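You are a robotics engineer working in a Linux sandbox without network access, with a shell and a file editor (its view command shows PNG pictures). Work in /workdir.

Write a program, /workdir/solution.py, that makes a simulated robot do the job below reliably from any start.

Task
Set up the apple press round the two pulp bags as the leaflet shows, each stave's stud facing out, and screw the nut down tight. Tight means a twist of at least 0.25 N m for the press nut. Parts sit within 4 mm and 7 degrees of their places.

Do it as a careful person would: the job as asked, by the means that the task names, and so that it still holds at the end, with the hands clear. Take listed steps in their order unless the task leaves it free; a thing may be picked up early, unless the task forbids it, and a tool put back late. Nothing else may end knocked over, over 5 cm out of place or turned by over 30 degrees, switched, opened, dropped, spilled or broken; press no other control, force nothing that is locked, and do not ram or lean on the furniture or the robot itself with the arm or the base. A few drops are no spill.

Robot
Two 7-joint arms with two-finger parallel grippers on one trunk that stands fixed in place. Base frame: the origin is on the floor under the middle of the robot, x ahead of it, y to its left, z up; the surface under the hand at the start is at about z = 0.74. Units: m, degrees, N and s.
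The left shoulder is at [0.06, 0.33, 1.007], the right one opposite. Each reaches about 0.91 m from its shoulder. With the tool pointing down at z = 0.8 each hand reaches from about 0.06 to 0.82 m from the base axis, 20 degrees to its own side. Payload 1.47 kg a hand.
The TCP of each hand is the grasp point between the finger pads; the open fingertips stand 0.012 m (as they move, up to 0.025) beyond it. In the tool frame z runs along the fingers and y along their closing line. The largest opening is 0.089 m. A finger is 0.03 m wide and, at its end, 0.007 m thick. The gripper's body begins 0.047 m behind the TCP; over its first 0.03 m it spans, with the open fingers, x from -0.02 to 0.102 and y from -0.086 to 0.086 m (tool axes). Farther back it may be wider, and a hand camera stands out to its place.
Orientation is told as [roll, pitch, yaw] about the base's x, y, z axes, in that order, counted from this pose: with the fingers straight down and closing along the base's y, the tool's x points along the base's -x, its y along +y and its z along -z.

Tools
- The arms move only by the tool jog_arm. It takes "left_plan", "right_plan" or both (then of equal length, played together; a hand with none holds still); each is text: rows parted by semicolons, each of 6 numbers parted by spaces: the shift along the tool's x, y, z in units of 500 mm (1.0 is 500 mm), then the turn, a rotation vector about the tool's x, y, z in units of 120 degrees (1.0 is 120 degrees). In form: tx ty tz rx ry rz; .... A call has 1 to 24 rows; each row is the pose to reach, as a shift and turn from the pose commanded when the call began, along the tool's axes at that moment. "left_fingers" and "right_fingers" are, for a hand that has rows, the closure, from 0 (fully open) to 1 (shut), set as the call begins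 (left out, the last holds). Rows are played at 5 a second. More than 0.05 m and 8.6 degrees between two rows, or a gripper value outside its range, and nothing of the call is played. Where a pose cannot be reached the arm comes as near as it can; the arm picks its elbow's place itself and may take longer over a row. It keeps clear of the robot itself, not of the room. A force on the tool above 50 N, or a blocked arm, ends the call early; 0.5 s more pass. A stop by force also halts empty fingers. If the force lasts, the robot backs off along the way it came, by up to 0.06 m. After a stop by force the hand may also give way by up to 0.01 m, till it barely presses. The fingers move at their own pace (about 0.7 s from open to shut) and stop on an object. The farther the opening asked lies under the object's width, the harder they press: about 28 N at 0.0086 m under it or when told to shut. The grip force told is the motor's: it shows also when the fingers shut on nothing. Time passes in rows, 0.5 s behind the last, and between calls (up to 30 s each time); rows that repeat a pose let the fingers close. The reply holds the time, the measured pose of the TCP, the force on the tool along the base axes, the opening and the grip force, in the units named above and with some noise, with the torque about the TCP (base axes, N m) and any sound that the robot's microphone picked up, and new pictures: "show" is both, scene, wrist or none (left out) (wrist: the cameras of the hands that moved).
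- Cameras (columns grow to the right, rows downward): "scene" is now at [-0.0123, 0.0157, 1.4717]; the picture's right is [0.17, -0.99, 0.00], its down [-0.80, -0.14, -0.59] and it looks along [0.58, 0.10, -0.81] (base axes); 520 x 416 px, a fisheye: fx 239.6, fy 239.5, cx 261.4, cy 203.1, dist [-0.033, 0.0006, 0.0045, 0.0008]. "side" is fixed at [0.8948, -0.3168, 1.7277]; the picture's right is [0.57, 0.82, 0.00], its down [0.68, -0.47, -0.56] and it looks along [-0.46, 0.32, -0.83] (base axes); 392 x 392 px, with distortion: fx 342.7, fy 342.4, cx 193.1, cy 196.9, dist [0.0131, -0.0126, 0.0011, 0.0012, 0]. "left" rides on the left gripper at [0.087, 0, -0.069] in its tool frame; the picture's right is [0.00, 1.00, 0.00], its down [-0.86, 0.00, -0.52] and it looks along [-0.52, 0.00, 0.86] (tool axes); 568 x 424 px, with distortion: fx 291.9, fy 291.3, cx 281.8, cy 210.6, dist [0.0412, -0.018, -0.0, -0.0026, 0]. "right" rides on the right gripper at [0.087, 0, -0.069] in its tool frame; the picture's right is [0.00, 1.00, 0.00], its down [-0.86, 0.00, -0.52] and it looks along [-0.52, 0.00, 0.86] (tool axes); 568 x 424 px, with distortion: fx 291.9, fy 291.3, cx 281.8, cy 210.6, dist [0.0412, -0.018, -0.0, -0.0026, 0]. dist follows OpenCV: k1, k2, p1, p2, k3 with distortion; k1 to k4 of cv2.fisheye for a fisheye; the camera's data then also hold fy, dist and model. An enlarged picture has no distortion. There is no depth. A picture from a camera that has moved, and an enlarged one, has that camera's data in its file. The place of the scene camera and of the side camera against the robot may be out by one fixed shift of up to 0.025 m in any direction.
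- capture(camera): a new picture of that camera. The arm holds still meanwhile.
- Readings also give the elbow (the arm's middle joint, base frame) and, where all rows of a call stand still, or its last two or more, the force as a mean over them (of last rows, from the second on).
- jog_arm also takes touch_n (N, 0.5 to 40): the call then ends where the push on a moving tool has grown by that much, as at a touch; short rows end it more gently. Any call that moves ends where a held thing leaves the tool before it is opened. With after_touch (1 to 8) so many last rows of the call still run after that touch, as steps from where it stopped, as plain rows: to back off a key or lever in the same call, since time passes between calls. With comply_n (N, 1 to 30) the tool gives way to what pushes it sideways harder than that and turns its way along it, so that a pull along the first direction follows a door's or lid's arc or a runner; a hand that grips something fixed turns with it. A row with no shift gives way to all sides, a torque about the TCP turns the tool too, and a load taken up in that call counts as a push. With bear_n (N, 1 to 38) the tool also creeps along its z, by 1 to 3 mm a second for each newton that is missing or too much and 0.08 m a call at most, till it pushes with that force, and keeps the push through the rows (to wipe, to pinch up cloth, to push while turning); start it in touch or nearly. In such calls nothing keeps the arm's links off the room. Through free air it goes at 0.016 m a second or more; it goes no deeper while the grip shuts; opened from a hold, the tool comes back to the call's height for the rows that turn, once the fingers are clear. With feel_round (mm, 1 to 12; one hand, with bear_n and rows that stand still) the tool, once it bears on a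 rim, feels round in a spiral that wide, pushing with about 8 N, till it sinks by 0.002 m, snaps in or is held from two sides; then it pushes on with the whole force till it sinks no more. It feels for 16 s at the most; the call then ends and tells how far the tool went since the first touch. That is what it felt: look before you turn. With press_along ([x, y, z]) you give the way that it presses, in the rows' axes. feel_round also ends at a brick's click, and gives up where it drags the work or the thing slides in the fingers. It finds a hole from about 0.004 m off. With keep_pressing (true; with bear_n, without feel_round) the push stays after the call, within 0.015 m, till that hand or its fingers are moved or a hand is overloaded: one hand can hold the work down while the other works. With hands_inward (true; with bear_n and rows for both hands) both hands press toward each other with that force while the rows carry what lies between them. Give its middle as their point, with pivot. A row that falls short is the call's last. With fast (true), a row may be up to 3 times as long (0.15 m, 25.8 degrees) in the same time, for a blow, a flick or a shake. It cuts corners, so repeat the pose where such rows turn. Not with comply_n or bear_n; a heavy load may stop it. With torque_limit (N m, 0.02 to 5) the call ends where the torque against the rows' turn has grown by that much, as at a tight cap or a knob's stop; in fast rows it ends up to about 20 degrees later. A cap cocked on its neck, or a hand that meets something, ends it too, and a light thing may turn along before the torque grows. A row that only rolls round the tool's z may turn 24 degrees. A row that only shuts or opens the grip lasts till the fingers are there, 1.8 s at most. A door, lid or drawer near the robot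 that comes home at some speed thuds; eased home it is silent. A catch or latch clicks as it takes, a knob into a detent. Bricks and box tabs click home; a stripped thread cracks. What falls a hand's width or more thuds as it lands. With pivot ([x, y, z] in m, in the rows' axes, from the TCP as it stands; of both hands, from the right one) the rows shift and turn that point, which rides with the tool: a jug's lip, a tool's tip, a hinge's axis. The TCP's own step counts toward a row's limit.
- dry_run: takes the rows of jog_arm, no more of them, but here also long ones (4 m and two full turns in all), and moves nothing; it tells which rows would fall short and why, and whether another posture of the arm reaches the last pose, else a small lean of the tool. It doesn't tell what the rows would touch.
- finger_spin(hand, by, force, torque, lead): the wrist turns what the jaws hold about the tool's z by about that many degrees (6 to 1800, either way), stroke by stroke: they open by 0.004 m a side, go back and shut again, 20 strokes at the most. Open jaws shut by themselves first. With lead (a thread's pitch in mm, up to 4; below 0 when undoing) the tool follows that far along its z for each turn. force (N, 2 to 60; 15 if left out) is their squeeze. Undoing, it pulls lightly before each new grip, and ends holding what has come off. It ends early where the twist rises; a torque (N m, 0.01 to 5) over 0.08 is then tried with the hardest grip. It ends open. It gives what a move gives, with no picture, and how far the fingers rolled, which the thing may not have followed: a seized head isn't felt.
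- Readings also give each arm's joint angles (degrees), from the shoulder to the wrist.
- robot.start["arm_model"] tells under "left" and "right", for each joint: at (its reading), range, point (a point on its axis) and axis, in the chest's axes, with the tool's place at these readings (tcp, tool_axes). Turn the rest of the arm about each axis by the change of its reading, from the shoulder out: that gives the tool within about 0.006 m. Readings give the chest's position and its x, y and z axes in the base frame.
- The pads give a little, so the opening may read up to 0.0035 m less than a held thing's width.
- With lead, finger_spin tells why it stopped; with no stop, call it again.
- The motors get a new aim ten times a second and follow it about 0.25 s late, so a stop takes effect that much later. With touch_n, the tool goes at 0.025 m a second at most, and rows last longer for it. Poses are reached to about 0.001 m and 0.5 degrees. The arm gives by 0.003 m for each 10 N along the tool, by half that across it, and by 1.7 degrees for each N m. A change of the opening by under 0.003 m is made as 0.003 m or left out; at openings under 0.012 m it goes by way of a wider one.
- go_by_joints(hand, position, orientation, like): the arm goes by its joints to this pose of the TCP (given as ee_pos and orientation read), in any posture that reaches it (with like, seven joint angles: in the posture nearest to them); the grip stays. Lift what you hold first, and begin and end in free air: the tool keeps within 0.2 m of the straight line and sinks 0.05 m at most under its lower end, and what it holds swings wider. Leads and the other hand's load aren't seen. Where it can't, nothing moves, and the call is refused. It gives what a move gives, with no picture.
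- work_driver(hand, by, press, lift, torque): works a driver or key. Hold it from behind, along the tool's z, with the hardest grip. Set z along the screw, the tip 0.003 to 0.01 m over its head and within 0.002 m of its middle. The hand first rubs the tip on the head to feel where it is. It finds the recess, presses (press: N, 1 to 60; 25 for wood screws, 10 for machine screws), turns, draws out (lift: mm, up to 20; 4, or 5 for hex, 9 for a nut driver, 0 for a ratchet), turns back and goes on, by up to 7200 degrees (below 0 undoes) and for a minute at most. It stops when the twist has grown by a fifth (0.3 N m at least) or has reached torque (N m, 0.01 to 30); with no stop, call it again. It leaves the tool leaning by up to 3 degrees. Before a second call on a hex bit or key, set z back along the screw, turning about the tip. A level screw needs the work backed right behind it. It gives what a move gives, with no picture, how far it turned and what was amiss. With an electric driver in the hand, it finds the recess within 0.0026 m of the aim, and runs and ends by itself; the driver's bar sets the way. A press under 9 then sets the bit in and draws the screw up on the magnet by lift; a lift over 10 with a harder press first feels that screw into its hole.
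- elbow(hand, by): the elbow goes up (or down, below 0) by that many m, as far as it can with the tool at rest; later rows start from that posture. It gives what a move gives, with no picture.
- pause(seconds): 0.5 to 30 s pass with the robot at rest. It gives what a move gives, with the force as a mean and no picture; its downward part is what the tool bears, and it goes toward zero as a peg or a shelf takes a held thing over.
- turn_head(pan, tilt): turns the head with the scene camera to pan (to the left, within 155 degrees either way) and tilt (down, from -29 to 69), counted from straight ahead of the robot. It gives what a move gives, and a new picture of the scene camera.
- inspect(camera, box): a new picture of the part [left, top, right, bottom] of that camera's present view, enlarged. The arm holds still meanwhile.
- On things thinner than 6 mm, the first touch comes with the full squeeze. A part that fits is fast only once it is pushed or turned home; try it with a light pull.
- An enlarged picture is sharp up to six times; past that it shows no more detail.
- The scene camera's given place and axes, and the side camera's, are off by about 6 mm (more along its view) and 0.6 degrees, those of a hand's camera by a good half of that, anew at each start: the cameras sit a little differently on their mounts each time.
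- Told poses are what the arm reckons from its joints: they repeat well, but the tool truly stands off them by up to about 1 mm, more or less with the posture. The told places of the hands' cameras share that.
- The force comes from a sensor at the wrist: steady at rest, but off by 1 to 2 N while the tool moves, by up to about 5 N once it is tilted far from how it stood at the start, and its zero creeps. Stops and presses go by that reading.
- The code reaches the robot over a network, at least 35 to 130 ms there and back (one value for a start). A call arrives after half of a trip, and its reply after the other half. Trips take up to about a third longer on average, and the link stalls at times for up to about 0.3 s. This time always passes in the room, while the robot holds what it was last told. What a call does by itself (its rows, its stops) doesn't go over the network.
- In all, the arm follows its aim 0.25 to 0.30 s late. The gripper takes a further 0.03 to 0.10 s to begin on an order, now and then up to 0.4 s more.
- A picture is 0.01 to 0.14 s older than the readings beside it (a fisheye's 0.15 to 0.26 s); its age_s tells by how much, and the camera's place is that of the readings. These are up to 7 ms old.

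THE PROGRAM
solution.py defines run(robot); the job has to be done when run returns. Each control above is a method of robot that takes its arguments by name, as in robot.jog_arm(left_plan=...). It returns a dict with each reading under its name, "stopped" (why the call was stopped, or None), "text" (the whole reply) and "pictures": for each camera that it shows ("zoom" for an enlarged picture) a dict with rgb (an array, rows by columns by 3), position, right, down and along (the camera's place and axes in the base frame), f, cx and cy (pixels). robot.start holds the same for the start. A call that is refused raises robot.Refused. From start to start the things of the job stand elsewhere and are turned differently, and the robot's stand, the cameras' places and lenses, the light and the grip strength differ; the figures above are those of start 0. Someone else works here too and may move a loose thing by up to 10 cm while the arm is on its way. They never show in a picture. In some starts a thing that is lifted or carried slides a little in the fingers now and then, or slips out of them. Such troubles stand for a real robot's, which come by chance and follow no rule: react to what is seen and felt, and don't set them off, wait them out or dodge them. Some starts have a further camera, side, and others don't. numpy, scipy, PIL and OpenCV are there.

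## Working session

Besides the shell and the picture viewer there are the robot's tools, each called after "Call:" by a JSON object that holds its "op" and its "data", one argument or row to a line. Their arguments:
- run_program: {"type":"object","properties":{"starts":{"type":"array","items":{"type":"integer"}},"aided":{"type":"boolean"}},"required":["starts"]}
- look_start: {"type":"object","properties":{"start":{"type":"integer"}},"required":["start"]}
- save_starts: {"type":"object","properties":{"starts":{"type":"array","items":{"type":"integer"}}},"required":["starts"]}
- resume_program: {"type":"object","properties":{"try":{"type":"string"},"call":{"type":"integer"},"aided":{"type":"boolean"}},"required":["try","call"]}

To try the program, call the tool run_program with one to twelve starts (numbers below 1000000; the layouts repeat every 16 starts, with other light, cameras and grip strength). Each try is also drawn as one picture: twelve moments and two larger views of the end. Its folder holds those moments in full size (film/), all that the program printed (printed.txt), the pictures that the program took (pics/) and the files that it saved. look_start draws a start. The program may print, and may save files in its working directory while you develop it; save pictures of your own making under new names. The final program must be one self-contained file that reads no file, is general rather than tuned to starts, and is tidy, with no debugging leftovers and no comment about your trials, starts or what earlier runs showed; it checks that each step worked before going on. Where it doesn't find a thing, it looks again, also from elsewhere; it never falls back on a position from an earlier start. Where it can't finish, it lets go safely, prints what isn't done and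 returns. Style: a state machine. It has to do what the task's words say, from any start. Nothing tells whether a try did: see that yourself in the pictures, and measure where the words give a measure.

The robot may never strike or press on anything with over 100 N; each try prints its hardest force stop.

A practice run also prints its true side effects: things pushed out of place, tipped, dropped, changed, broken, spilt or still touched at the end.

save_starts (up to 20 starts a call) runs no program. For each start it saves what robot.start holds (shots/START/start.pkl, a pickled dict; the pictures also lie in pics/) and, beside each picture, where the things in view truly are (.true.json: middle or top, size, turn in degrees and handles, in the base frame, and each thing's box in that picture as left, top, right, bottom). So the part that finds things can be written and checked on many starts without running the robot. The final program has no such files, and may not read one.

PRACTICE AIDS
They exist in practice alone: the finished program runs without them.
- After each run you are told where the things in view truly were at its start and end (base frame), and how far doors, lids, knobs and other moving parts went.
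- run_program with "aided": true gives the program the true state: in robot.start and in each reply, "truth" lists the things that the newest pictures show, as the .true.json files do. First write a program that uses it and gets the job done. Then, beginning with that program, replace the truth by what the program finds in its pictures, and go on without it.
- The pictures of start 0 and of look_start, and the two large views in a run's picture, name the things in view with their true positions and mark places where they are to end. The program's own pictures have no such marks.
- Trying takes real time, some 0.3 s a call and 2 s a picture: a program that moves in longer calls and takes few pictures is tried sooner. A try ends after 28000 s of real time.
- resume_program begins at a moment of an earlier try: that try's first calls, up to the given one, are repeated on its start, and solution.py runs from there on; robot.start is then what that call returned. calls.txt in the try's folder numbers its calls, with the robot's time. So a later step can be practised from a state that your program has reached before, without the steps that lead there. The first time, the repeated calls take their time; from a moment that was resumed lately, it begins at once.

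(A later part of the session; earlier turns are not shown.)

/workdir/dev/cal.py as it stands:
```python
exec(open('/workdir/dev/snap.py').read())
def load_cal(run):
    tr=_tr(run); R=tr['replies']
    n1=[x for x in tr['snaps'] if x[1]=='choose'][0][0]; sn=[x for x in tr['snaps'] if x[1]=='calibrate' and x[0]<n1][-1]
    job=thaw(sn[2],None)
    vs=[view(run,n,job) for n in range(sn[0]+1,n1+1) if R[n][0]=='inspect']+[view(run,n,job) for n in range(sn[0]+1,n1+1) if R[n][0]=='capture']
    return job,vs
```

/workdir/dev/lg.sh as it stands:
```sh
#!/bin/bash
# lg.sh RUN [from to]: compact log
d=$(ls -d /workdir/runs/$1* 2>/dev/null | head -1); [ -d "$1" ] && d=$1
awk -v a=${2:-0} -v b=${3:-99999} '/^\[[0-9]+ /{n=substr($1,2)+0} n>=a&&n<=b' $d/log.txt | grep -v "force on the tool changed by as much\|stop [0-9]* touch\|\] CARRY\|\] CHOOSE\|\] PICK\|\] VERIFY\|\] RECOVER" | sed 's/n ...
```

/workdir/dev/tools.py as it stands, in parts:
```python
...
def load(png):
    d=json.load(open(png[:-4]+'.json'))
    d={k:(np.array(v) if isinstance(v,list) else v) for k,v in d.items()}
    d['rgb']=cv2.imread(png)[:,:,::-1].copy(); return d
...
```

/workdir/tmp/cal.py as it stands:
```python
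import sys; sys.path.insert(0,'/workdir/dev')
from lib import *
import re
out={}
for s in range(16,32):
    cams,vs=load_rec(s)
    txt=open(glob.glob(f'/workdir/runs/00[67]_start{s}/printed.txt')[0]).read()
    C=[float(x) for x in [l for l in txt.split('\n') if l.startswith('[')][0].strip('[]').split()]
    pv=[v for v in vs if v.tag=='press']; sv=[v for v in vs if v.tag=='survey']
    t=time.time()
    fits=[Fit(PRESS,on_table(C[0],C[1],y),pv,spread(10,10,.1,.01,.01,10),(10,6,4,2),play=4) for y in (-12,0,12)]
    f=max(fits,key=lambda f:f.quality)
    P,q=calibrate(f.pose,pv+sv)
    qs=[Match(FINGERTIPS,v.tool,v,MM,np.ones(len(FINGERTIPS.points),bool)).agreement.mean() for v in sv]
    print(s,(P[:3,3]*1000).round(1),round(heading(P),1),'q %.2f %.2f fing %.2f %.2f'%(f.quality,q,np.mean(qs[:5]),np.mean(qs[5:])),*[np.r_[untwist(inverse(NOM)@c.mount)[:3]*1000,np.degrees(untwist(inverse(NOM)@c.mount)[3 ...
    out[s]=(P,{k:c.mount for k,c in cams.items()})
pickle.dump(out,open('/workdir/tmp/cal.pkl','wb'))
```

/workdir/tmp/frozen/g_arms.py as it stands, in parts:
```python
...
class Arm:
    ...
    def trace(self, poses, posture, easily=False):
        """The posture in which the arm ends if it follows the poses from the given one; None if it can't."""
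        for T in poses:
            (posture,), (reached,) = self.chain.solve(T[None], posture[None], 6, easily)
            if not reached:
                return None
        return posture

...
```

```bash
cd /workdir && W=180 bash dev/lg.sh 041_start316 | grep -B5 -A1 "SETBACK" | head -120
```

```text
[71 t=146,56] SEAT 
 feel True [-0. -0.2 -4. -0.1 -0.1 0. ] [0.1 -0.2 -1.9 0. 0. 0. ]
 seated bag True q 0.61 n 80.0 [-0.9 1. -1.2 -1.1 0.5 -0.3]
[76 t=154,60] LOOK Pick r stave at [530 -383 796] tip [0 -5 61] z [-0.35 -0.17 -0.92] o0.019 way 3
 refit stave False q 0.33 c 0.66 n 119.0 [0.4 0.6 0. -1.2 -0.2 6.6]
 SETBACK the stave is not where it was
[80 t=162,60] SURVEY 
--
 load stave q 0.802 n 92.0 [1.2 0. 0.8 0.4 0.2 -0.8]
 stud True flip 0 [0.77 0.01 nan 0.05]
 ease [-0.1 -0.6 -0.2 0.3 -0. 0. ] [0. -0.1 0.1]
 grip 10.1 [0.2 -0.7 0.4] [-0.3 0.6 -0.8]
[162 t=326,90] LINE_UP Placing l stave at [381 -186 948] tip [489 62 893] z [-0.36 0. -0.93] o0.02 seat 2
 SETBACK the left arm has no clear way
[164 t=330,91] LINE_UP Placing l stave at [381 -186 948] tip [452 53 893] z [-0.29 -0.21 -0.93] o0.02 seat 3
--
 feel True [-3.3 0.5 -4.1 -0. -0.1 0.1] [0.5 1.4 0.3 0.06 0.04 0. ]
 seated stave True q 0.8 n 78.0 [0.7 -0. -0.1 -0.6 0. 0.1]
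[313 t=632,146] LOOK Pick r stave at [300 310 749] tip [-24 0 -22] z [0.44 -0.21 -0.87] o0.039 way 2
 stud False flip 0 [nan nan 0.12 0.13]
 refit stave True q 0.91 c 0.979 n 131.0 [0.1 0.3 -0.9 0.1 0. -0. ]
 SETBACK the stave has less room than it seemed
[317 t=639,146] SURVEY 
--
[357 t=718,161] LOOK Pick r stave at [299 310 746] tip [-26 0 -26] z [0.15 0.45 -0.88] o0.039 way 2
 stud False flip 0 [nan nan 0.11 0.11]
 refit stave True q 0.723 c 0.991 n 78.0 [-0.7 0.7 -0.5 0.2 -0. -0. ]
 ease [-0. 0.1 0.1 0.1 -0. 0.1] [0.3 0.3 0. ]
 grip 38.5 [0.2 0.4 -0.3] [-0.1 -0.2 0.7]
 SETBACK the right hand missed the stave
 feel False [-0.4 0.5 0.5 0. 0. 0. ] [0.2 0.4 -0.5 -0.02 0.02 0.02]
--
 found press:1 leafl:1 rack:2 bag:2 tray:1 bridg:1 hoop:1 washe:1 nut:1 half :2 stave:10 
[379 t=759,166] LOOK Pick r stave at [302 313 749] tip [-26 0 -11] z [0.49 0.07 -0.87] o0.039 way 2
 stud False flip 0 [nan nan 0.13 0.12]
 refit stave True q 0.838 c 0.961 n 122.0 [-0.1 0.4 -1.3 0. 0. -0.1]
 ease [19.7 38.1 -75.7 0.1 0.2 -0.2] [-0.1 0.6 -0.3]
 SETBACK the right arm fell short
[386 t=774,167] SURVEY 
--
[400 t=794,171] LOOK Pick r stave at [300 313 746] tip [-24 0 -41] z [0.02 0.26 -0.96] o0.039 way 2
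 stud False flip 0 [nan nan 0.1 0.11]
 refit stave True q 0.767 c 0.996 n 92.0 [-1.1 0.2 -0.6 0.1 0. -0. ]
 ease [-0.1 0. -0.2 0.1 -0. 0.1] [0.6 0.5 -0.1]
 grip 38.8 [0.4 0.4 -0.3] [-0.6 0. 0.5]
 SETBACK the right hand missed the stave
[411 t=816,171] SURVEY 
 refit stave False q 0.694 c 0.993 n 563.0 [-2. -1.6 4.1 -2.1 -0. -32.7]
 found press:1 leafl:1 rack:2 bag:2 tray:1 bridg:1 hoop:1 washe:1 nut:1 half :2 stave:10 
[452 t=873,189] LOOK Pick r stave at [305 315 750] tip [-24 0 -12] z [0.44 -0.16 -0.88] o0.039 way 2
 SETBACK the right arm has no clear way
[454 t=892,189] SURVEY 
--
 refit stave False q 0.715 c 0.996 n 405.0 [-0.3 -0.1 0.2 0.2 -0.2 0.7]
 found press:1 leafl:1 rack:2 bag:2 tray:1 bridg:1 hoop:1 washe:1 nut:1 half :2 stave:10 
[461 t=902,194] LOOK Pick r stave at [305 315 750] tip [-26 0 -11] z [0.51 0.08 -0.86] o0.039 way 2
 stud False flip 0 [nan nan 0.13 0.11]
 refit stave True q 0.868 c 0.963 n 142.0 [0.6 1.2 -1.8 -0. 0.1 -0.2]
 SETBACK the stave has less room than it seemed
[466 t=914,194] SURVEY 
--
 refit stave True q 0.814 c 0.968 n 131.0 [-0.1 0.3 -1.2 0.1 0.1 -0.1]
[483 t=946,201] LOOK Pick r stave at [304 314 748] tip [-24 0 12] z [0.42 -0.15 -0.9 ] o0.039 way 2
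 stud False flip 0 [nan nan 0.1 0.13]
 refit stave True q 0.809 c 0.964 n 132.0 [-0. 0.1 0.9 -0.1 0. 0.1]
 ease [0.6 -22.9 -48. -0.3 -0.1 0.1] [0.4 0.4 -0.5]
 SETBACK the right arm fell short
[487 t=955,201] SURVEY 
 refit stave False q 0.684 c 0.997 n 628.0 [-0.7 0.5 -2.1 0.1 0.2 1.7]
 found press:1 leafl:1 rack:2 bag:2 tray:1 bridg:1 hoop:1 washe:1 nut:1 half :2 stave:10 
[528 t=1015,219] LOOK Pick r stave at [304 315 750] tip [-23 -6 -4] z [0.23 -0.08 -0.97] o0.039 way 2
 SETBACK the right arm has no clear way
[530 t=1034,219] SURVEY 
--
 found press:1 leafl:1 rack:2 bag:2 tray:1 bridg:1 hoop:1 washe:1 nut:1 half :2 stave:10 
[541 t=1052,223] LOOK Pick r stave at [304 315 749] tip [-24 0 4] z [0.43 -0.16 -0.89] o0.039 way 3
 stud False flip 0 [nan nan 0.14 0.11]
 refit stave True q 0.852 c 0.981 n 131.0 [0.2 0.1 -0.8 0.2 0.1 -0.1]
 ease [-7.7 26.9 -61.3 0.1 -0.1 0.1] [0.3 0.2 -0.8]
 SETBACK the right arm fell short
[548 t=1068,223] SURVEY 
--
[561 t=1093,227] LOOK Pick r stave at [303 315 747] tip [-24 0 -46] z [-0.1 0.04 -0.99] o0.039 way 2
 stud False flip 0 [nan nan 0.11 0.12]
 refit stave True q 0.79 c 0.979 n 92.0 [-0.7 0.4 -0.3 0.1 0. -0. ]
 ease [-0.4 0.5 -0.2 0.2 -0. -0.2] [0.4 0.3 -0.5]
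 grip 39.2 [0.2 0.2 -0.5] [-0.6 -0.2 0.6]
 SETBACK the right hand missed the stave
 feel False [-0.5 -0.9 0.8 0. -0.1 0. ] [0.4 0.4 -0.8 -0.07 0.04 -0.01]
```

```bash
cd /workdir && W=170 bash dev/lg.sh 041_start316 300 640 | grep -v "stud \|found" | head -130; cat tmp/benchall.out
```

```text
 ease [-0.2 -0.7 0.1 0.1 -0.4 0.2] [0.2 0.3 0.2]
 grip 10.1 [0.4 0.1 0.1] [-0.1 -0.3 0.5]
[305 t=618,144] LINE_UP Placing r stave at [530 -380 915] tip [476 -62 897] z [0.59 -0. -0.81] o0.02 seat 7
 load stave q 0.868 n 80.0 [-0.4 -0. -0.5 0.2 0.1 -0.4]
 press press base q 0.872 n 111.0 [-0.7 0.6 -0.1 0. 0. 0. ]
[308 t=624,144] SEAT 
 feel True [-3.3 0.5 -4.1 -0. -0.1 0.1] [0.5 1.4 0.3 0.06 0.04 0. ]
 seated stave True q 0.8 n 78.0 [0.7 -0. -0.1 -0.6 0. 0.1]
[313 t=632,146] LOOK Pick r stave at [300 310 749] tip [-24 0 -22] z [0.44 -0.21 -0.87] o0.039 way 2
 refit stave True q 0.91 c 0.979 n 131.0 [0.1 0.3 -0.9 0.1 0. -0. ]
 SETBACK the stave has less room than it seemed
[317 t=639,146] SURVEY 
 refit stave False q 0.706 c 0.993 n 318.0 [3.2 0.6 0.7 0. 0. 32.6]
[331 t=664,151] LOOK Pick l stave at [585 435 747] tip [-22 0 -34] z [0.08 -0.03 -1. ] o0.039 way 2
 refit stave True q 0.897 c 0.992 n 92.0 [-0.4 -0.7 0.9 0.2 -0. -0. ]
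 ease [-0.2 -0.6 0.2 -0. 0.1 0.2] [-0.4 -0.1 0.7]
 grip 30.1 [-0.5 -0.1 0.7] [0.3 0.3 -0.3]
[338 t=680,159] HAND_OVER HandOver l stave at [585 434 867] tip [368 -161 927] z [0.45 -0.79 -0.42]
 load stave q 0.88 n 105.0 [0.5 0.2 -0.9 0.1 0.2 0.1]
 ease [0. -0.1 0.6 0.3 0. 0.1] [0.5 0.5 0.2]
 grip 10.1 [0.5 0.1 0.1] [0. 0.3 0.2]
[347 t=702,160] LINE_UP Placing r stave at [386 -192 948] tip [524 -47 892] z [-0.29 -0.21 -0.93] o0.02 seat 8
 load stave q 0.888 n 93.0 [-0.2 1.4 0.9 0.7 -0.2 0.1]
 press press base q 0.883 n 201.0 [0.9 0.7 -0.1 0. 0. 0.3]
[352 t=710,160] SEAT 
 feel True [-1.9 -0.3 -4.8 0. 0. -0.2] [-0.4 0.9 0.5 -0.01 0.04 -0.03]
 seated stave True q 0.867 n 108.0 [0.7 0.5 0.3 0.8 0. -0. ]
[357 t=718,161] LOOK Pick r stave at [299 310 746] tip [-26 0 -26] z [0.15 0.45 -0.88] o0.039 way 2
 refit stave True q 0.723 c 0.991 n 78.0 [-0.7 0.7 -0.5 0.2 -0. -0. ]
 ease [-0. 0.1 0.1 0.1 -0. 0.1] [0.3 0.3 0. ]
 grip 38.5 [0.2 0.4 -0.3] [-0.1 -0.2 0.7]
 SETBACK the right hand missed the stave
 feel False [-0.4 0.5 0.5 0. 0. 0. ] [0.2 0.4 -0.5 -0.02 0.02 0.02]
 feel False [-0.2 -0.1 0.4 -0.1 -0. 0. ] [0.3 0.2 -0.4 -0.01 0.03 0.03]
[368 t=742,162] SURVEY 
 refit stave False q 0.687 c 0.987 n 347.0 [0.5 -1.6 4.1 -3.2 -0.4 -3.5]
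[379 t=759,166] LOOK Pick r stave at [302 313 749] tip [-26 0 -11] z [0.49 0.07 -0.87] o0.039 way 2
 refit stave True q 0.838 c 0.961 n 122.0 [-0.1 0.4 -1.3 0. 0. -0.1]
 ease [19.7 38.1 -75.7 0.1 0.2 -0.2] [-0.1 0.6 -0.3]
 SETBACK the right arm fell short
[386 t=774,167] SURVEY 
 refit stave False q 0.709 c 0.99 n 355.0 [2.9 1. 0.9 0. -0.2 29.7]
[400 t=794,171] LOOK Pick r stave at [300 313 746] tip [-24 0 -41] z [0.02 0.26 -0.96] o0.039 way 2
 refit stave True q 0.767 c 0.996 n 92.0 [-1.1 0.2 -0.6 0.1 0. -0. ]
 ease [-0.1 0. -0.2 0.1 -0. 0.1] [0.6 0.5 -0.1]
 grip 38.8 [0.4 0.4 -0.3] [-0.6 0. 0.5]
 SETBACK the right hand missed the stave
[411 t=816,171] SURVEY 
 refit stave False q 0.694 c 0.993 n 563.0 [-2. -1.6 4.1 -2.1 -0. -32.7]
[452 t=873,189] LOOK Pick r stave at [305 315 750] tip [-24 0 -12] z [0.44 -0.16 -0.88] o0.039 way 2
 SETBACK the right arm has no clear way
[454 t=892,189] SURVEY 
 refit washer False q 0.631 c 0.801 n 133.0 [0.9 1. 0.1 -0. -0. 0. ]
 refit stave False q 0.715 c 0.996 n 405.0 [-0.3 -0.1 0.2 0.2 -0.2 0.7]
[461 t=902,194] LOOK Pick r stave at [305 315 750] tip [-26 0 -11] z [0.51 0.08 -0.86] o0.039 way 2
 refit stave True q 0.868 c 0.963 n 142.0 [0.6 1.2 -1.8 -0. 0.1 -0.2]
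 SETBACK the stave has less room than it seemed
[466 t=914,194] SURVEY 
 refit stave False q 0.728 c 0.994 n 369.0 [0.8 -0.5 1.3 -0.2 0.1 1.5]
[479 t=937,198] LOOK Pick r stave at [304 315 748] tip [-24 0 -12] z [0.42 -0.15 -0.9 ] o0.039 way 2
 refit stave True q 0.814 c 0.968 n 131.0 [-0.1 0.3 -1.2 0.1 0.1 -0.1]
[483 t=946,201] LOOK Pick r stave at [304 314 748] tip [-24 0 12] z [0.42 -0.15 -0.9 ] o0.039 way 2
 refit stave True q 0.809 c 0.964 n 132.0 [-0. 0.1 0.9 -0.1 0. 0.1]
 ease [0.6 -22.9 -48. -0.3 -0.1 0.1] [0.4 0.4 -0.5]
 SETBACK the right arm fell short
[487 t=955,201] SURVEY 
 refit stave False q 0.684 c 0.997 n 628.0 [-0.7 0.5 -2.1 0.1 0.2 1.7]
[528 t=1015,219] LOOK Pick r stave at [304 315 750] tip [-23 -6 -4] z [0.23 -0.08 -0.97] o0.039 way 2
 SETBACK the right arm has no clear way
[530 t=1034,219] SURVEY 
 refit stave False q 0.727 c 0.991 n 404.0 [0.5 0.5 0.1 -0.1 0.1 0.6]
[541 t=1052,223] LOOK Pick r stave at [304 315 749] tip [-24 0 4] z [0.43 -0.16 -0.89] o0.039 way 3
 refit stave True q 0.852 c 0.981 n 131.0 [0.2 0.1 -0.8 0.2 0.1 -0.1]
 ease [-7.7 26.9 -61.3 0.1 -0.1 0.1] [0.3 0.2 -0.8]
 SETBACK the right arm fell short
[548 t=1068,223] SURVEY 
 refit stave False q 0.714 c 0.996 n 317.0 [2.6 0.6 0.7 -0.1 -0.1 29.8]
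[561 t=1093,227] LOOK Pick r stave at [303 315 747] tip [-24 0 -46] z [-0.1 0.04 -0.99] o0.039 way 2
 refit stave True q 0.79 c 0.979 n 92.0 [-0.7 0.4 -0.3 0.1 0. -0. ]
 ease [-0.4 0.5 -0.2 0.2 -0. -0.2] [0.4 0.3 -0.5]
 grip 39.2 [0.2 0.2 -0.5] [-0.6 -0.2 0.6]
 SETBACK the right hand missed the stave
 feel False [-0.5 -0.9 0.8 0. -0.1 0. ] [0.4 0.4 -0.8 -0.07 0.04 -0.01]
 feel False [-0.1 0.8 0.9 -0. 0.1 -0. ] [0.4 0.4 -0.8 -0.06 0.04 -0.01]
[573 t=1119,228] SURVEY 
 refit stave False q 0.22 c 0.448 n 583.0 [-3.3 -3.4 2.5 0.5 -1.6 5.4]
[614 t=1176,238] LOOK Pick r stave at [299 322 755] tip [0 15 -29] z [0.13 0.41 -0.9 ] o0.019 way 2
 refit stave True q 0.896 c 0.996 n 78.0 [0. 0.2 0.7 -0. 0.3 -0. ]
 ease [-0.7 0. 0.2 0.2 -0.2 0.2] [0.6 -0.2 -1.2]
 grip 10.1 [0.6 0.1 -1. ] [-0.2 0.2 0.3]
[625 t=1205,245] HAND_OVER HandOver r stave at [364 322 876] tip [405 -200 926] z [-0.8 -0.19 -0.57]
 load stave q 0.864 n 119.0 [0. -0.8 -0.3 -0.7 0. -0.3]
 ease [-0.8 -0. -0.4 0.1 0.1 0.2] [-0.1 0.3 0.6]
 grip 10.1 [-0.2 0.4 0.4] [0.4 0.1 -1.1]
[634 t=1226,246] LINE_UP Placing l stave at [383 -193 950] tip [542 -24 893] z [0.11 0.34 -0.93] o0.02 seat 9
 load stave q 0.866 n 82.0 [0.1 -1.3 0.9 0.1 -0.1 0. ]
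 press press base q 0.827 n 138.0 [0.2 -0.2 -0. 0. -0. 0.1]
[639 t=1236,246] SEAT 
 feel True [-2. 0.4 -5.8 0. 0. 0. ] [-0.4 0.1 1.4 -0.03 0.01 0.02]
030 1 33s | bag 61/93 bag 67/94
```

```bash
cd /workdir && cat dev/calls.py dev/pics.py; python3 dev/calls.py 041_start316 357 368 | cut -c1-260; python3 dev/calls.py 041_start316 380 386 | cut -c1-400
```

```text
"""calls.py RUN a b: readings of calls"""
import sys,glob,pickle,numpy as np
np.set_printoptions(precision=2,suppress=True,linewidth=200)
R=pickle.load(open(glob.glob(f'/workdir/runs/{sys.argv[1]}*')[0]+'/trace.pkl','rb'))['replies']; t=0
for n in range(int(sys.argv[2]),int(sys.argv[3])+1):
    if n not in R: continue
    name,kw,r,p=R[n]; side=kw.get('hand') or kw.get('camera') or ('left' if 'left_plan' in kw else 'right')
    if name in('inspect','capture'): print(n,name,side); continue
    rows=len(kw.get(side+'_plan','').split(';'))
    print(n,name[:5],side[0],'t',r['t'],'rows',rows,{k:(round(v,2) if isinstance(v,float) else v) for k,v in kw.items() if k[-4:]!='plan' and k not in('hand','position','orientation','like')} or '',(np.array(r[side+'_ee_pos'])*1000).round(1),np.array(r[side+'_orientation']),'F',np.array(r[side+'_contact_force']),'M',np.array(r[side+'_moment']),'w',r[side+'_opening'],(r['stopped'] or '')[:int(sys.argv[4]) if len(sys.argv)>4 else 60])
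    if 'text' in sys.argv: print(r['text'])
"""pics.py RUN n n-n... [cols=3] [k=scale]: montage of a run's pictures (by call number) into tmp/a.png"""
import sys,glob; sys.path.insert(0,'/workdir/dev')
from tools import *
d=glob.glob(f'/workdir/runs/{sys.argv[1]}*')[0]; cols=3; ims=[]; k=1; fs=pic_files(d)
for a in sys.argv[2:]:
    if a.startswith('cols='): cols=int(a[5:]); continue
    if a.startswith('k='): k=float(a[2:]); continue
    lo,hi=(list(map(int,a.split('-')))*2)[:2]
    for n,f in fs.items():
        if lo<=n<=hi:
            im=load(f)['rgb']; im=cv2.resize(im,None,fx=k,fy=k,interpolation=cv2.INTER_AREA) if k!=1 else im
            cv2.putText(im,str(n),(5,20),0,.6,(0,255,255),2); ims.append(im)
save('a',grid(ims,min(cols,len(ims))))
357 inspect right
358 go_by r t 720.6 rows 1  [606.3 -68.7 979.9] [   0.7   -9.2 -137.2] F [0.  0.1 0. ] M [-0.03 -0.01 -0.02] w 0.0199 
359 go_by r t 723.5 rows 1  [290.1 286.1 894.8] [  -3.6   28.1 -116.7] F [ 0.3  0.4 -0.2] M [-0.04  0.02  0.02] w 0.0199 
360 inspect right
361 jog_a r t 726.6 rows 8 {'right_fingers': 0.56} [286.7 285.6 800. ] [  -3.9   28.  -117.2] F [ 0.3  0.6 -0.2] M [-0.06  0.03  0.02] w 0.0388 
362 jog_a r t 728.2 rows 5 {'touch_n': 6} [288.3 285.7 775.4] [  -3.9   28.  -117.1] F [0.3 0.3 0. ] M [-0.03  0.03  0.03] w 0.0388 
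363 jog_a r t 729.4 rows 1 {'right_fingers': 1.0} [288.4 286.9 779.4] [  -4.    28.3 -117.2] F [0.1 0.5 4.5] M [0.01 0.07 0.03] w 0.0178 
364 jog_a r t 731.4 rows 1 {'right_fingers': 0.56} [288.4 287.4 781.4] [  -4.    28.3 -117.2] F [ 0.2  0.4 -0.3] M [-0.03  0.01  0.02] w 0.0385 
365 pause r t 732.5 rows 1 {'seconds': 0.5} [288.4 287.5 781.5] [  -4.    28.3 -117.2] F [ 0.1  0.3 -0.2] M [-0.02  0.    0.01] w 0.0385 
366 jog_a r t 735.0 rows 9  [288.  286.  880.6] [  -3.8   27.9 -117.1] F [ 0.2  0.4 -0.3] M [-0.02  0.01  0.02] w 0.0385 
367 jog_a r t 737.7 rows 11 {'touch_n': 12} [288.4 285.7 930. ] [  -3.8   27.9 -117.1] F [ 0.2  0.4 -0.5] M [-0.02  0.02  0.02] w 0.0385 
368 jog_a r t 741.5 rows 16 {'touch_n': 12} [271.2 239.7 989. ] [  -3.7   27.9 -117.1] F [ 0.3  0.2 -0.4] M [-0.01  0.03  0.03] w 0.0385 
380 go_by l t 764.8 rows 1  [ 321.5  511.9 1067.2] [   6.    30.5 -177.4] F [-0.4 -0.3  1.2] M [ 0.05 -0.01  0.05] w 0.0889 
381 go_by r t 766.7 rows 1  [ 548.2 -219.4 1046.1] [  10.1   10.6 -148.6] F [ 0.1  0.1 -0.6] M [-0.04 -0.02 -0.01] w 0.0385 
382 go_by r t 768.7 rows 1  [286.5 307.8 894.8] [  26.7   12.8 -106. ] F [ 0.3  0.  -0.2] M [-0.03  0.01  0.02] w 0.0385 
383 inspect right
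384 jog_a r t 770.6 rows 8 {'right_fingers': 0.56} [284.7 306.5 862.2] [  26.8   12.9 -105.5] F [-0.1  0.6 -0.3] M [-0.09 -0.03 -0.03] w 0.0385 
385 pause r t 771.7 rows 1 {'seconds': 0.5} [284.8 305.8 861. ] [  26.8   12.8 -105.6] F [ 0.2  0.5 -0.1] M [-0.09  0.   -0.01] w 0.0385 
386 jog_a r t 774.2 rows 6  [284.  305.3 890.5] [  26.8   12.8 -105.5] F [ 0.3  0.4 -0.3] M [-0.08  0.01 -0.01] w 0.0385 
```

```bash
cd /workdir && python3 - <<'E'
import pickle,glob
R=pickle.load(open(glob.glob('/workdir/runs/041_start316')[0]+'/trace.pkl','rb'))['replies']
for n in (384,485,545,453,529):
    for m in (n-1,n,n+1):
        if m in R and R[m][0] not in('inspect','capture'): print(m,R[m][0],R[m][2].get('right_joint angles'),R[m][2].get('right_elbow'),R[m][2].get('text','')[:300].replace('\n',' | '))
E
W=200 bash dev/lg.sh 041_start316 450 456; grep -h "fell short" runs/04*/log.txt runs/038*/log.txt runs/037*/log.txt | sort | uniq -c;  python3 dev/pics.py 041_start316 315 316 360 383 403 564 617 cols=3 k=0.8
```

```text
384 jog_arm [50.2, 47.4, 41.5, 81.0, -65.2, 66.9, 39.3] [0.1878, -0.1221, 1.1772] t: 770.6 | left_ee_pos: [0.3212, 0.5117, 1.0672] | left_orientation: [5.9, 30.5, -177.4] | left_contact_force: [-0.1, 0.0, 0.9] | left_moment: [0.01, 0.03, 0.02] | left_opening: 0.0889 | left_gripper_force: 0.1 | left_joint angles: [-31.3, -50.2, -14.8, 148.1, 14.3, 62.0, -46.5] | left_elbow: [-0.1109, 0.2411, 1.23
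385 pause [50.2, 47.4, 41.4, 81.1, -65.1, 66.8, 39.3] [0.1878, -0.1221, 1.1772] t: 771.7 | left_ee_pos: [0.3212, 0.5117, 1.0672] | left_orientation: [5.9, 30.5, -177.4] | left_contact_force: [-0.2, -0.1, 0.8] | left_mean force: [-0.22, -0.09, 0.87] | left_moment: [0.03, 0.01, 0.03] | left_opening: 0.0889 | left_gripper_force: 0.1 | left_joint angles: [-31.3, -50.2, -14.8, 148.1, 14.3, 62.0, -4
485 jog_arm [50.6, 70.8, 65.4, 58.1, -82.5, 95.0, -147.0] [0.203, -0.0798, 1.0831] t: 951.4 | left_ee_pos: [0.3212, 0.5114, 1.0671] | left_orientation: [6.1, 30.3, -177.5] | left_contact_force: [-0.3, -0.3, 0.7] | left_moment: [0.06, -0.01, 0.05] | left_opening: 0.0889 | left_gripper_force: 0.1 | left_joint angles: [-33.6, -49.4, -13.3, 147.7, 16.1, 62.8, -48.2] | left_elbow: [-0.1041, 0.2351, 1.
486 pause [50.7, 70.8, 65.4, 58.0, -82.5, 95.0, -147.0] [0.203, -0.0798, 1.0831] t: 952.4 | left_ee_pos: [0.3212, 0.5114, 1.0671] | left_orientation: [6.1, 30.3, -177.5] | left_contact_force: [-0.4, -0.4, 0.8] | left_mean force: [-0.32, -0.33, 0.78] | left_moment: [0.07, -0.01, 0.05] | left_opening: 0.0889 | left_gripper_force: 0.1 | left_joint angles: [-33.6, -49.4, -13.2, 147.7, 16.1, 62.8, -
544 go_by_joints [80.0, 53.6, -2.2, 52.4, -25.9, 79.7, 14.7] [0.108, -0.0669, 1.1389] t: 1061.8 | left_ee_pos: [0.3208, 0.5121, 1.0672] | left_orientation: [6.2, 30.1, -177.1] | left_contact_force: [-0.3, 0.3, 0.8] | left_moment: [-0.02, -0.02, -0.01] | left_opening: 0.0889 | left_gripper_force: 0.2 | left_joint angles: [-30.8, -50.0, -15.1, 147.8, 13.8, 62.3, -45.9] | left_elbow: [-0.1118, 0.2439, 
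546 jog_arm [65.1, 61.3, 32.0, 52.0, -54.6, 84.5, 26.4] [0.152, -0.0659, 1.1089] t: 1064.9 | left_ee_pos: [0.3212, 0.5118, 1.0672] | left_orientation: [6.2, 30.1, -177.2] | left_contact_force: [-0.3, 0.3, 0.8] | left_moment: [-0.01, -0.04, 0.0] | left_opening: 0.0889 | left_gripper_force: 0.2 | left_joint angles: [-30.8, -50.0, -15.1, 147.8, 13.8, 62.2, -45.9] | left_elbow: [-0.1118, 0.2439, 1.
453 jog_arm [-33.1, -67.7, -10.5, 155.5, 10.9, 81.6, -35.7] [-0.1561, -0.2009, 1.166] t: 890.7 | left_ee_pos: [0.2477, 0.4328, 1.0479] | left_orientation: [10.5, 20.7, -175.6] | left_contact_force: [-0.5, 0.0, 0.7] | left_mean force: [-0.45, -0.01, 0.72] | left_moment: [0.02, -0.05, 0.03] | left_opening: 0.0889 | left_gripper_force: 0.1 | left_joint angles: [-34.2, -66.9, -10.8, 153.8, 10.6, 82.0, -
454 pause [-33.1, -67.7, -10.5, 155.5, 10.9, 81.6, -35.7] [-0.1561, -0.2009, 1.166] t: 891.7 | left_ee_pos: [0.2477, 0.4328, 1.0479] | left_orientation: [10.5, 20.7, -175.6] | left_contact_force: [-0.5, -0.1, 0.7] | left_mean force: [-0.48, -0.01, 0.71] | left_moment: [0.02, -0.05, 0.03] | left_opening: 0.0889 | left_gripper_force: 0.0 | left_joint angles: [-34.2, -66.9, -10.8, 153.8, 10.6, 82.0, 
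529 jog_arm [-26.6, -58.5, -7.8, 153.2, 13.1, 72.9, -31.1] [-0.1419, -0.2369, 1.2039] t: 1032.7 | left_ee_pos: [0.2985, 0.4271, 1.0478] | left_orientation: [10.6, 20.8, -175.8] | left_contact_force: [-0.4, 0.0, 0.8] | left_mean force: [-0.42, 0.04, 0.78] | left_moment: [0.03, -0.04, 0.03] | left_opening: 0.0889 | left_gripper_force: 0.2 | left_joint angles: [-26.7, -58.9, -8.6, 152.1, 12.2, 73.3, -3
530 pause [-26.6, -58.5, -7.8, 153.2, 13.1, 72.9, -31.1] [-0.1419, -0.2369, 1.2039] t: 1033.7 | left_ee_pos: [0.2985, 0.4271, 1.0478] | left_orientation: [10.6, 20.8, -175.8] | left_contact_force: [-0.5, 0.1, 0.8] | left_mean force: [-0.44, 0.03, 0.81] | left_moment: [0.02, -0.06, 0.02] | left_opening: 0.0889 | left_gripper_force: 0.1 | left_joint angles: [-26.7, -58.9, -8.6, 152.1, 12.2, 73.3, -3
[452 t=873,189] LOOK Pick r stave at [305 315 750] tip [-24 0 -12] z [0.44 -0.16 -0.88] o0.039 way 2
 SETBACK the right arm has no clear way
[454 t=892,189] SURVEY 
 REFUSED go_by_joints it found no way there; nothing moved
 refit washer False q 0.631 c 0.801 n 133.0 [0.9 1. 0.1 -0. -0. 0. ]
 refit stave False q 0.715 c 0.996 n 405.0 [-0.3 -0.1 0.2 0.2 -0.2 0.7]
 found press:1 leafl:1 rack:2 bag:2 tray:1 bridg:1 hoop:1 washe:1 nut:1 half :2 stave:10 
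      1    SETBACK the left arm fell short
      4    SETBACK the right arm fell short
```

View /workdir/tmp/a.png

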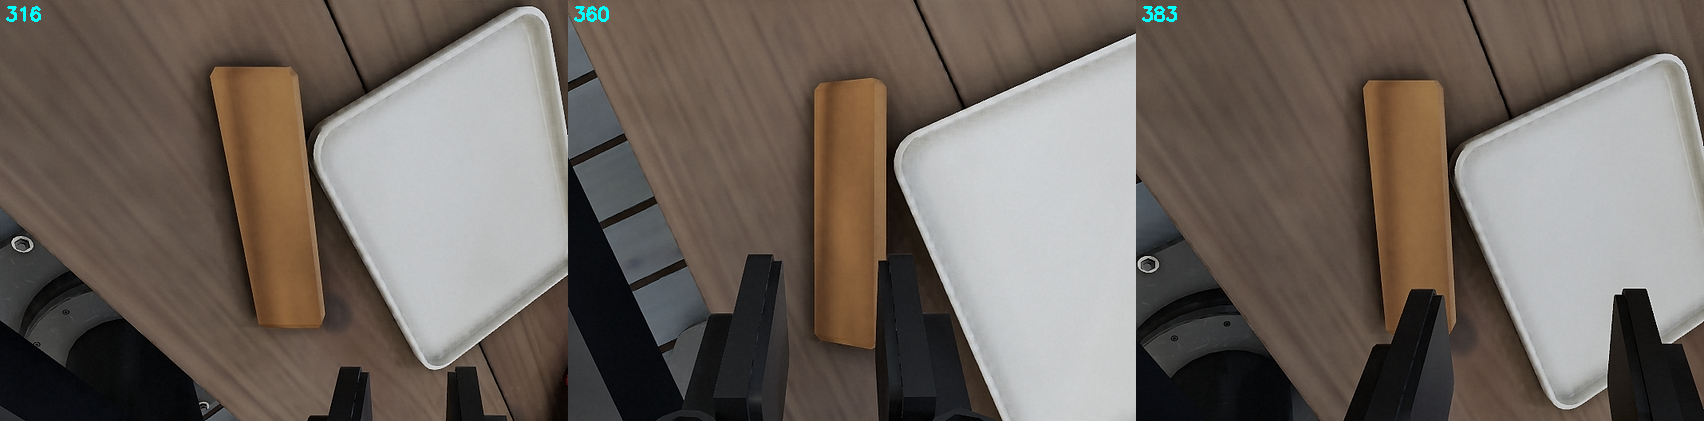

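```bash
cd /workdir && python3 - <<'E'
import pickle,glob
R=pickle.load(open(glob.glob('/workdir/runs/041_start316')[0]+'/trace.pkl','rb'))['replies']
for n in (384,485,546):
    print(n,R[n][2].get('text','').split('head pan')[-1][:600])
E
grep -l "fell short" runs/*/log.txt; cat dev/looks.py; cat tmp/benchall.out
```

```text
384 , tilt: [2.2, 60.8]
485 , tilt: [2.2, 60.8]
546 , tilt: [2.2, 60.8]
runs/033_start214/log.txt
runs/034_start219/log.txt
runs/038_start300/log.txt
runs/038_start307/log.txt
runs/041_start316/log.txt
"""single-view refits of staves against the truth"""
exec(open('/workdir/dev/snap.py').read())
def cases(runs,kind=STAVES):
    for run in runs:
        tr=_tr(run); R=tr['replies']; S=tr['snaps']
        for (n,name,data),(m,nxt,_) in zip(S,S[1:]):
            if name!='look' or m not in R or R[m][0]!='inspect': continue
            job=thaw(data,None); part=job.plan.part
            if part.kind is not kind: continue
            t=[x for x in R[m][2].get('truth') or [] if x['name']=='stave']
            if not t: continue
            t=min(t,key=lambda x:np.linalg.norm(x['centre']-part.middle))
            yield run,m,job,part,view(run,m,job),t
def err(T,t):
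    return min(((place(T@w,STAVE.middle)-t['centre'])*1000 for w in STAVE_TWINS[:3:2]),key=np.linalg.norm)
def slopes(T): return np.degrees(np.arcsin(abs(T[2,[1,2]]))).round()
if __name__=='__main__':
    def note(*a): pass
    rows=[]
    for run,m,job,part,v,t in cases(sys.argv[1:]):
        T0=part.pose; ok=job.bench.refit(part,[v],MARGINS[-1]); e0,e1=err(T0,t),err(part.pose,t)
        f=Fit(STAVE,part.pose,[v],spread(.1,.1,.1,.1,.1,.1),(1,),job.bench.bodies(part))
        rows.append((*e0,*e1))
        if f.quality<.7 or np.linalg.norm(e1)>3 or not ok or abs(slopes(T0)-slopes(part.pose)).max()>6: print(run[9:],m,ok,'q',round(f.quality,2),'before',e0.round(1),slopes(T0),'after',e1.round(1),slopes(part.pose),'tilt',t['tilt'],flush=True)
    rows=np.array(rows); print(len(rows),'median abs',np.median(abs(rows),0).round(1),'p90',np.percentile(abs(rows),90,0).round(1),'mean',np.median(rows,0).round(1))
030 1 33s | bag 61/93 bag 67/94
032 101 45s MISSING bag 1 | bag 70/93 stav 69/99
030 2 23s |
032 102 28s |
032 100 38s OFF bag [342. 298. 782.] 10 | bag 43/86
```

```bash
cd /workdir && for r in 033_start214 034_start219 038_start300 038_start307; do echo == $r; W=170 bash dev/lg.sh $r | grep -B4 "fell short"; done; python3 - <<'E'
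import pickle,glob
R=pickle.load(open(glob.glob('/workdir/runs/041_start316')[0]+'/trace.pkl','rb'))['replies']
print(R[384][2]['text'][-900:]); print(R[384][2].keys())
E
```

```text
== 033_start214
 settle [0.28 1.32 -0.14] [-0.1 0. -1.2 0.31 -0.01 -0.03] [535. 101. 873.] 3 0121000000 r 65.56
 settle [0.52 1.42 -1.48] [-0.6 0.1 0.3 0.33 0.09 -0.06] [535. 101. 873.] 3 0120000000 r 65.53
 settle [0.28 1.83 -2.41] [-0.9 0. -0.5 0.34 -0.04 -0.05] [535. 101. 873.] 3 0120001100 r 65.31
 settle [0.27 1.95 -3.24] [-0.6 0.2 -0.4 0.34 0.03 -0.06] [535. 101. 872.] 2 0020000100 r 65.31
 SETBACK the left arm fell short
== 034_start219
 press press base q 0.902 n 160.0 [-0.4 0.3 0. -0. -0. 0. ]
[296 t=625,138] SEAT 
 feel True [-14.6 0.7 -17.7 0.3 -0.4 0.2] [-1.8 -1.7 0.9 0.13 -0.13 0.05]
 round [2.3 5. 16.6 0.5 0. 0.2] [-2.3 -0.6 10.1 0.27 -0.27 0.01]
 SETBACK the right arm fell short
== 038_start300
[322 t=667,133] LOOK Pick r stave at [300 310 749] tip [-24 0 22] z [0.44 -0.21 -0.87] o0.039 way 2
 stud False flip 0 [nan nan 0.14 0.14]
 refit stave True q 0.738 c 0.996 n 131.0 [0.8 1.1 0.8 0.3 -0. 0. ]
 ease [-0.7 39.9 -73.8 0.1 0.1 -0.4] [0. 0.3 -0.1]
 SETBACK the right arm fell short
== 038_start307
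 press press base q 0.891 n 162.0 [0.3 0.3 -0. 0. -0. 0.1]
[281 t=548,106] SEAT 
 feel True [-10.5 1.3 -22.5 -0.1 0.3 -0. ] [-1. 0.1 0.4 -0.02 -0.13 0.01]
 round [-0.7 2. 18.3 0.3 -0.7 -0.3] [-0.7 -0.7 6.6 -0.09 -0.29 0. ]
 SETBACK the left arm fell short
]
left_orientation: [5.9, 30.5, -177.4]
left_contact_force: [-0.1, 0.0, 0.9]
left_moment: [0.01, 0.03, 0.02]
left_opening: 0.0889
left_gripper_force: 0.1
left_joint angles: [-31.3, -50.2, -14.8, 148.1, 14.3, 62.0, -46.5]
left_elbow: [-0.1109, 0.2411, 1.2338]
right_ee_pos: [0.2847, 0.3065, 0.8622]
right_orientation: [26.8, 12.9, -105.5]
right_contact_force: [-0.1, 0.6, -0.3]
right_moment: [-0.09, -0.03, -0.03]
right_opening: 0.0385
right_gripper_force: 0.1
right_joint angles: [50.2, 47.4, 41.5, 81.0, -65.2, 66.9, 39.3]
right_elbow: [0.1878, -0.1221, 1.1772]
right hand out of reach, approached as far as the arm can: row 2 (row 2: the arm would meet the other arm; short by 0.011 m and 0.0 degrees)
right joints allow a turn about the tool's z of: [10.0, -210.0]
chest position: [-0.0001, 0.0001, 1.007]
chest axes: [[1.0, 0.0, 0.0], [0.0, 1.0, 0.0], [0.0, 0.0, 1.0]]
head pan, tilt: [2.2, 60.8]
dict_keys(['stopped', 'text', 't', 'left_ee_pos', 'left_orientation', 'left_contact_force', 'left_moment', 'left_opening', 'left_gripper_force', 'left_joint angles', 'left_elbow', 'right_ee_pos', 'right_orientation', 'right_contact_force', 'right_moment', 'right_opening', 'right_gripper_force', 'right_joint angles', 'right_elbow', 'right hand out of reach, approached as far as the arm can', "right joints allow a turn about the tool's z of", 'chest position', 'chest axes', 'head pan, tilt'])
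```

```bash
cd /workdir && cat runs/03[3-8]*/log.txt runs/041*/log.txt | grep SETBACK | sed 's/-\?[0-9]\+ mm/N mm/; s/left/X/; s/right/X/; s/(.*//' | sort | uniq -c | sort -rn; ls -d runs/03[3-8]* runs/041* | wc -l; for d in runs/03[3-8]* runs/041*; do n=$(grep -c "missed the stave" $d/log.txt); [ $n -gt 0 ] && echo -n "$(basename $d):$n "; done; echo; cat tmp/benchall.out
```

```text
     41    SETBACK no stave is in sight
     18    SETBACK the nut is not where it was
     15    SETBACK the half plate stopped N mm over its seat
     13    SETBACK no washer can be reached
     11    SETBACK the stave cannot be made out in the X hand
     11    SETBACK the X hand missed the stave
     10    SETBACK there is no free spot for the hoop
      7    SETBACK the X arm fell short
      6    SETBACK the X hand missed the half plate
      5    SETBACK the stave has less room than it seemed
      4    SETBACK the stave X the left hand
      4    SETBACK the stave X the X hand
      4    SETBACK the X arm has no clear way
      3    SETBACK the washer stopped N mm over its seat
      3    SETBACK the stud was not on the side that was looked at
      2    SETBACK the washer X the left hand
      2    SETBACK the stave stopped N mm over its seat
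      2    SETBACK the stave is not where it was
      2    SETBACK the stave has slid in the fingers
      2    SETBACK the bag is not where it was
      2    SETBACK no washer is in sight
      2    SETBACK no stave can be reached
      2    SETBACK no bag is in sight
      1    SETBACK the stave has slid too far in the fingers
      1    SETBACK the nut is stiff before it is down
      1    SETBACK the nut X the left hand
      1    SETBACK the nut X the X hand
      1    SETBACK the hoop stopped N mm over its seat
      1    SETBACK the hoop has turned in the fingers, and may have knocked the staves
      1    SETBACK the hoop X the left hand
      1    SETBACK the hoop X the X hand
      1    SETBACK the half plate X the X hand
      1    SETBACK the bridge X the X hand
      1    SETBACK the bag X the left hand
      1    SETBACK the X hand missed the washer
      1    SETBACK the X hand missed the nut
      1    SETBACK the X hand missed the hoop
      1    SETBACK the X arm was stopped 
50
034_start209:1 034_start220:1 034_start223:1 037_start222:1 038_start300:1 038_start302:1 038_start305:1 041_start316:3 041_start319:1 
030 1 33s | bag 61/93 bag 67/94
032 101 45s MISSING bag 1 | bag 70/93 stav 69/99
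030 2 23s |
032 102 28s |
032 100 38s OFF bag [342. 298. 782.] 10 | bag 43/86
032 103 42s | bag 67/93
```

```bash
cd /workdir; ps aux | grep bench.py | head; uptime; cat tmp/benchall.out
```

```text
agent     7394  0.0  0.0   3528  2376 ?        S    08:58   0:00 xargs -P 2 -n 3 python3 dev/bench.py
agent     7783  0.0  0.0   4324  2600 ?        S    09:01   0:00 grep bench.py
 09:01:29 up 14:53,  0 users,  load average: 2.24, 1.86, 1.87
030 1 33s | bag 61/93 bag 67/94
032 101 45s MISSING bag 1 | bag 70/93 stav 69/99
030 2 23s |
032 102 28s |
032 100 38s OFF bag [342. 298. 782.] 10 | bag 43/86
032 103 42s | bag 67/93
032 107 30s OFF bag [391. 301. 783.] 8 | bag 47/93
```

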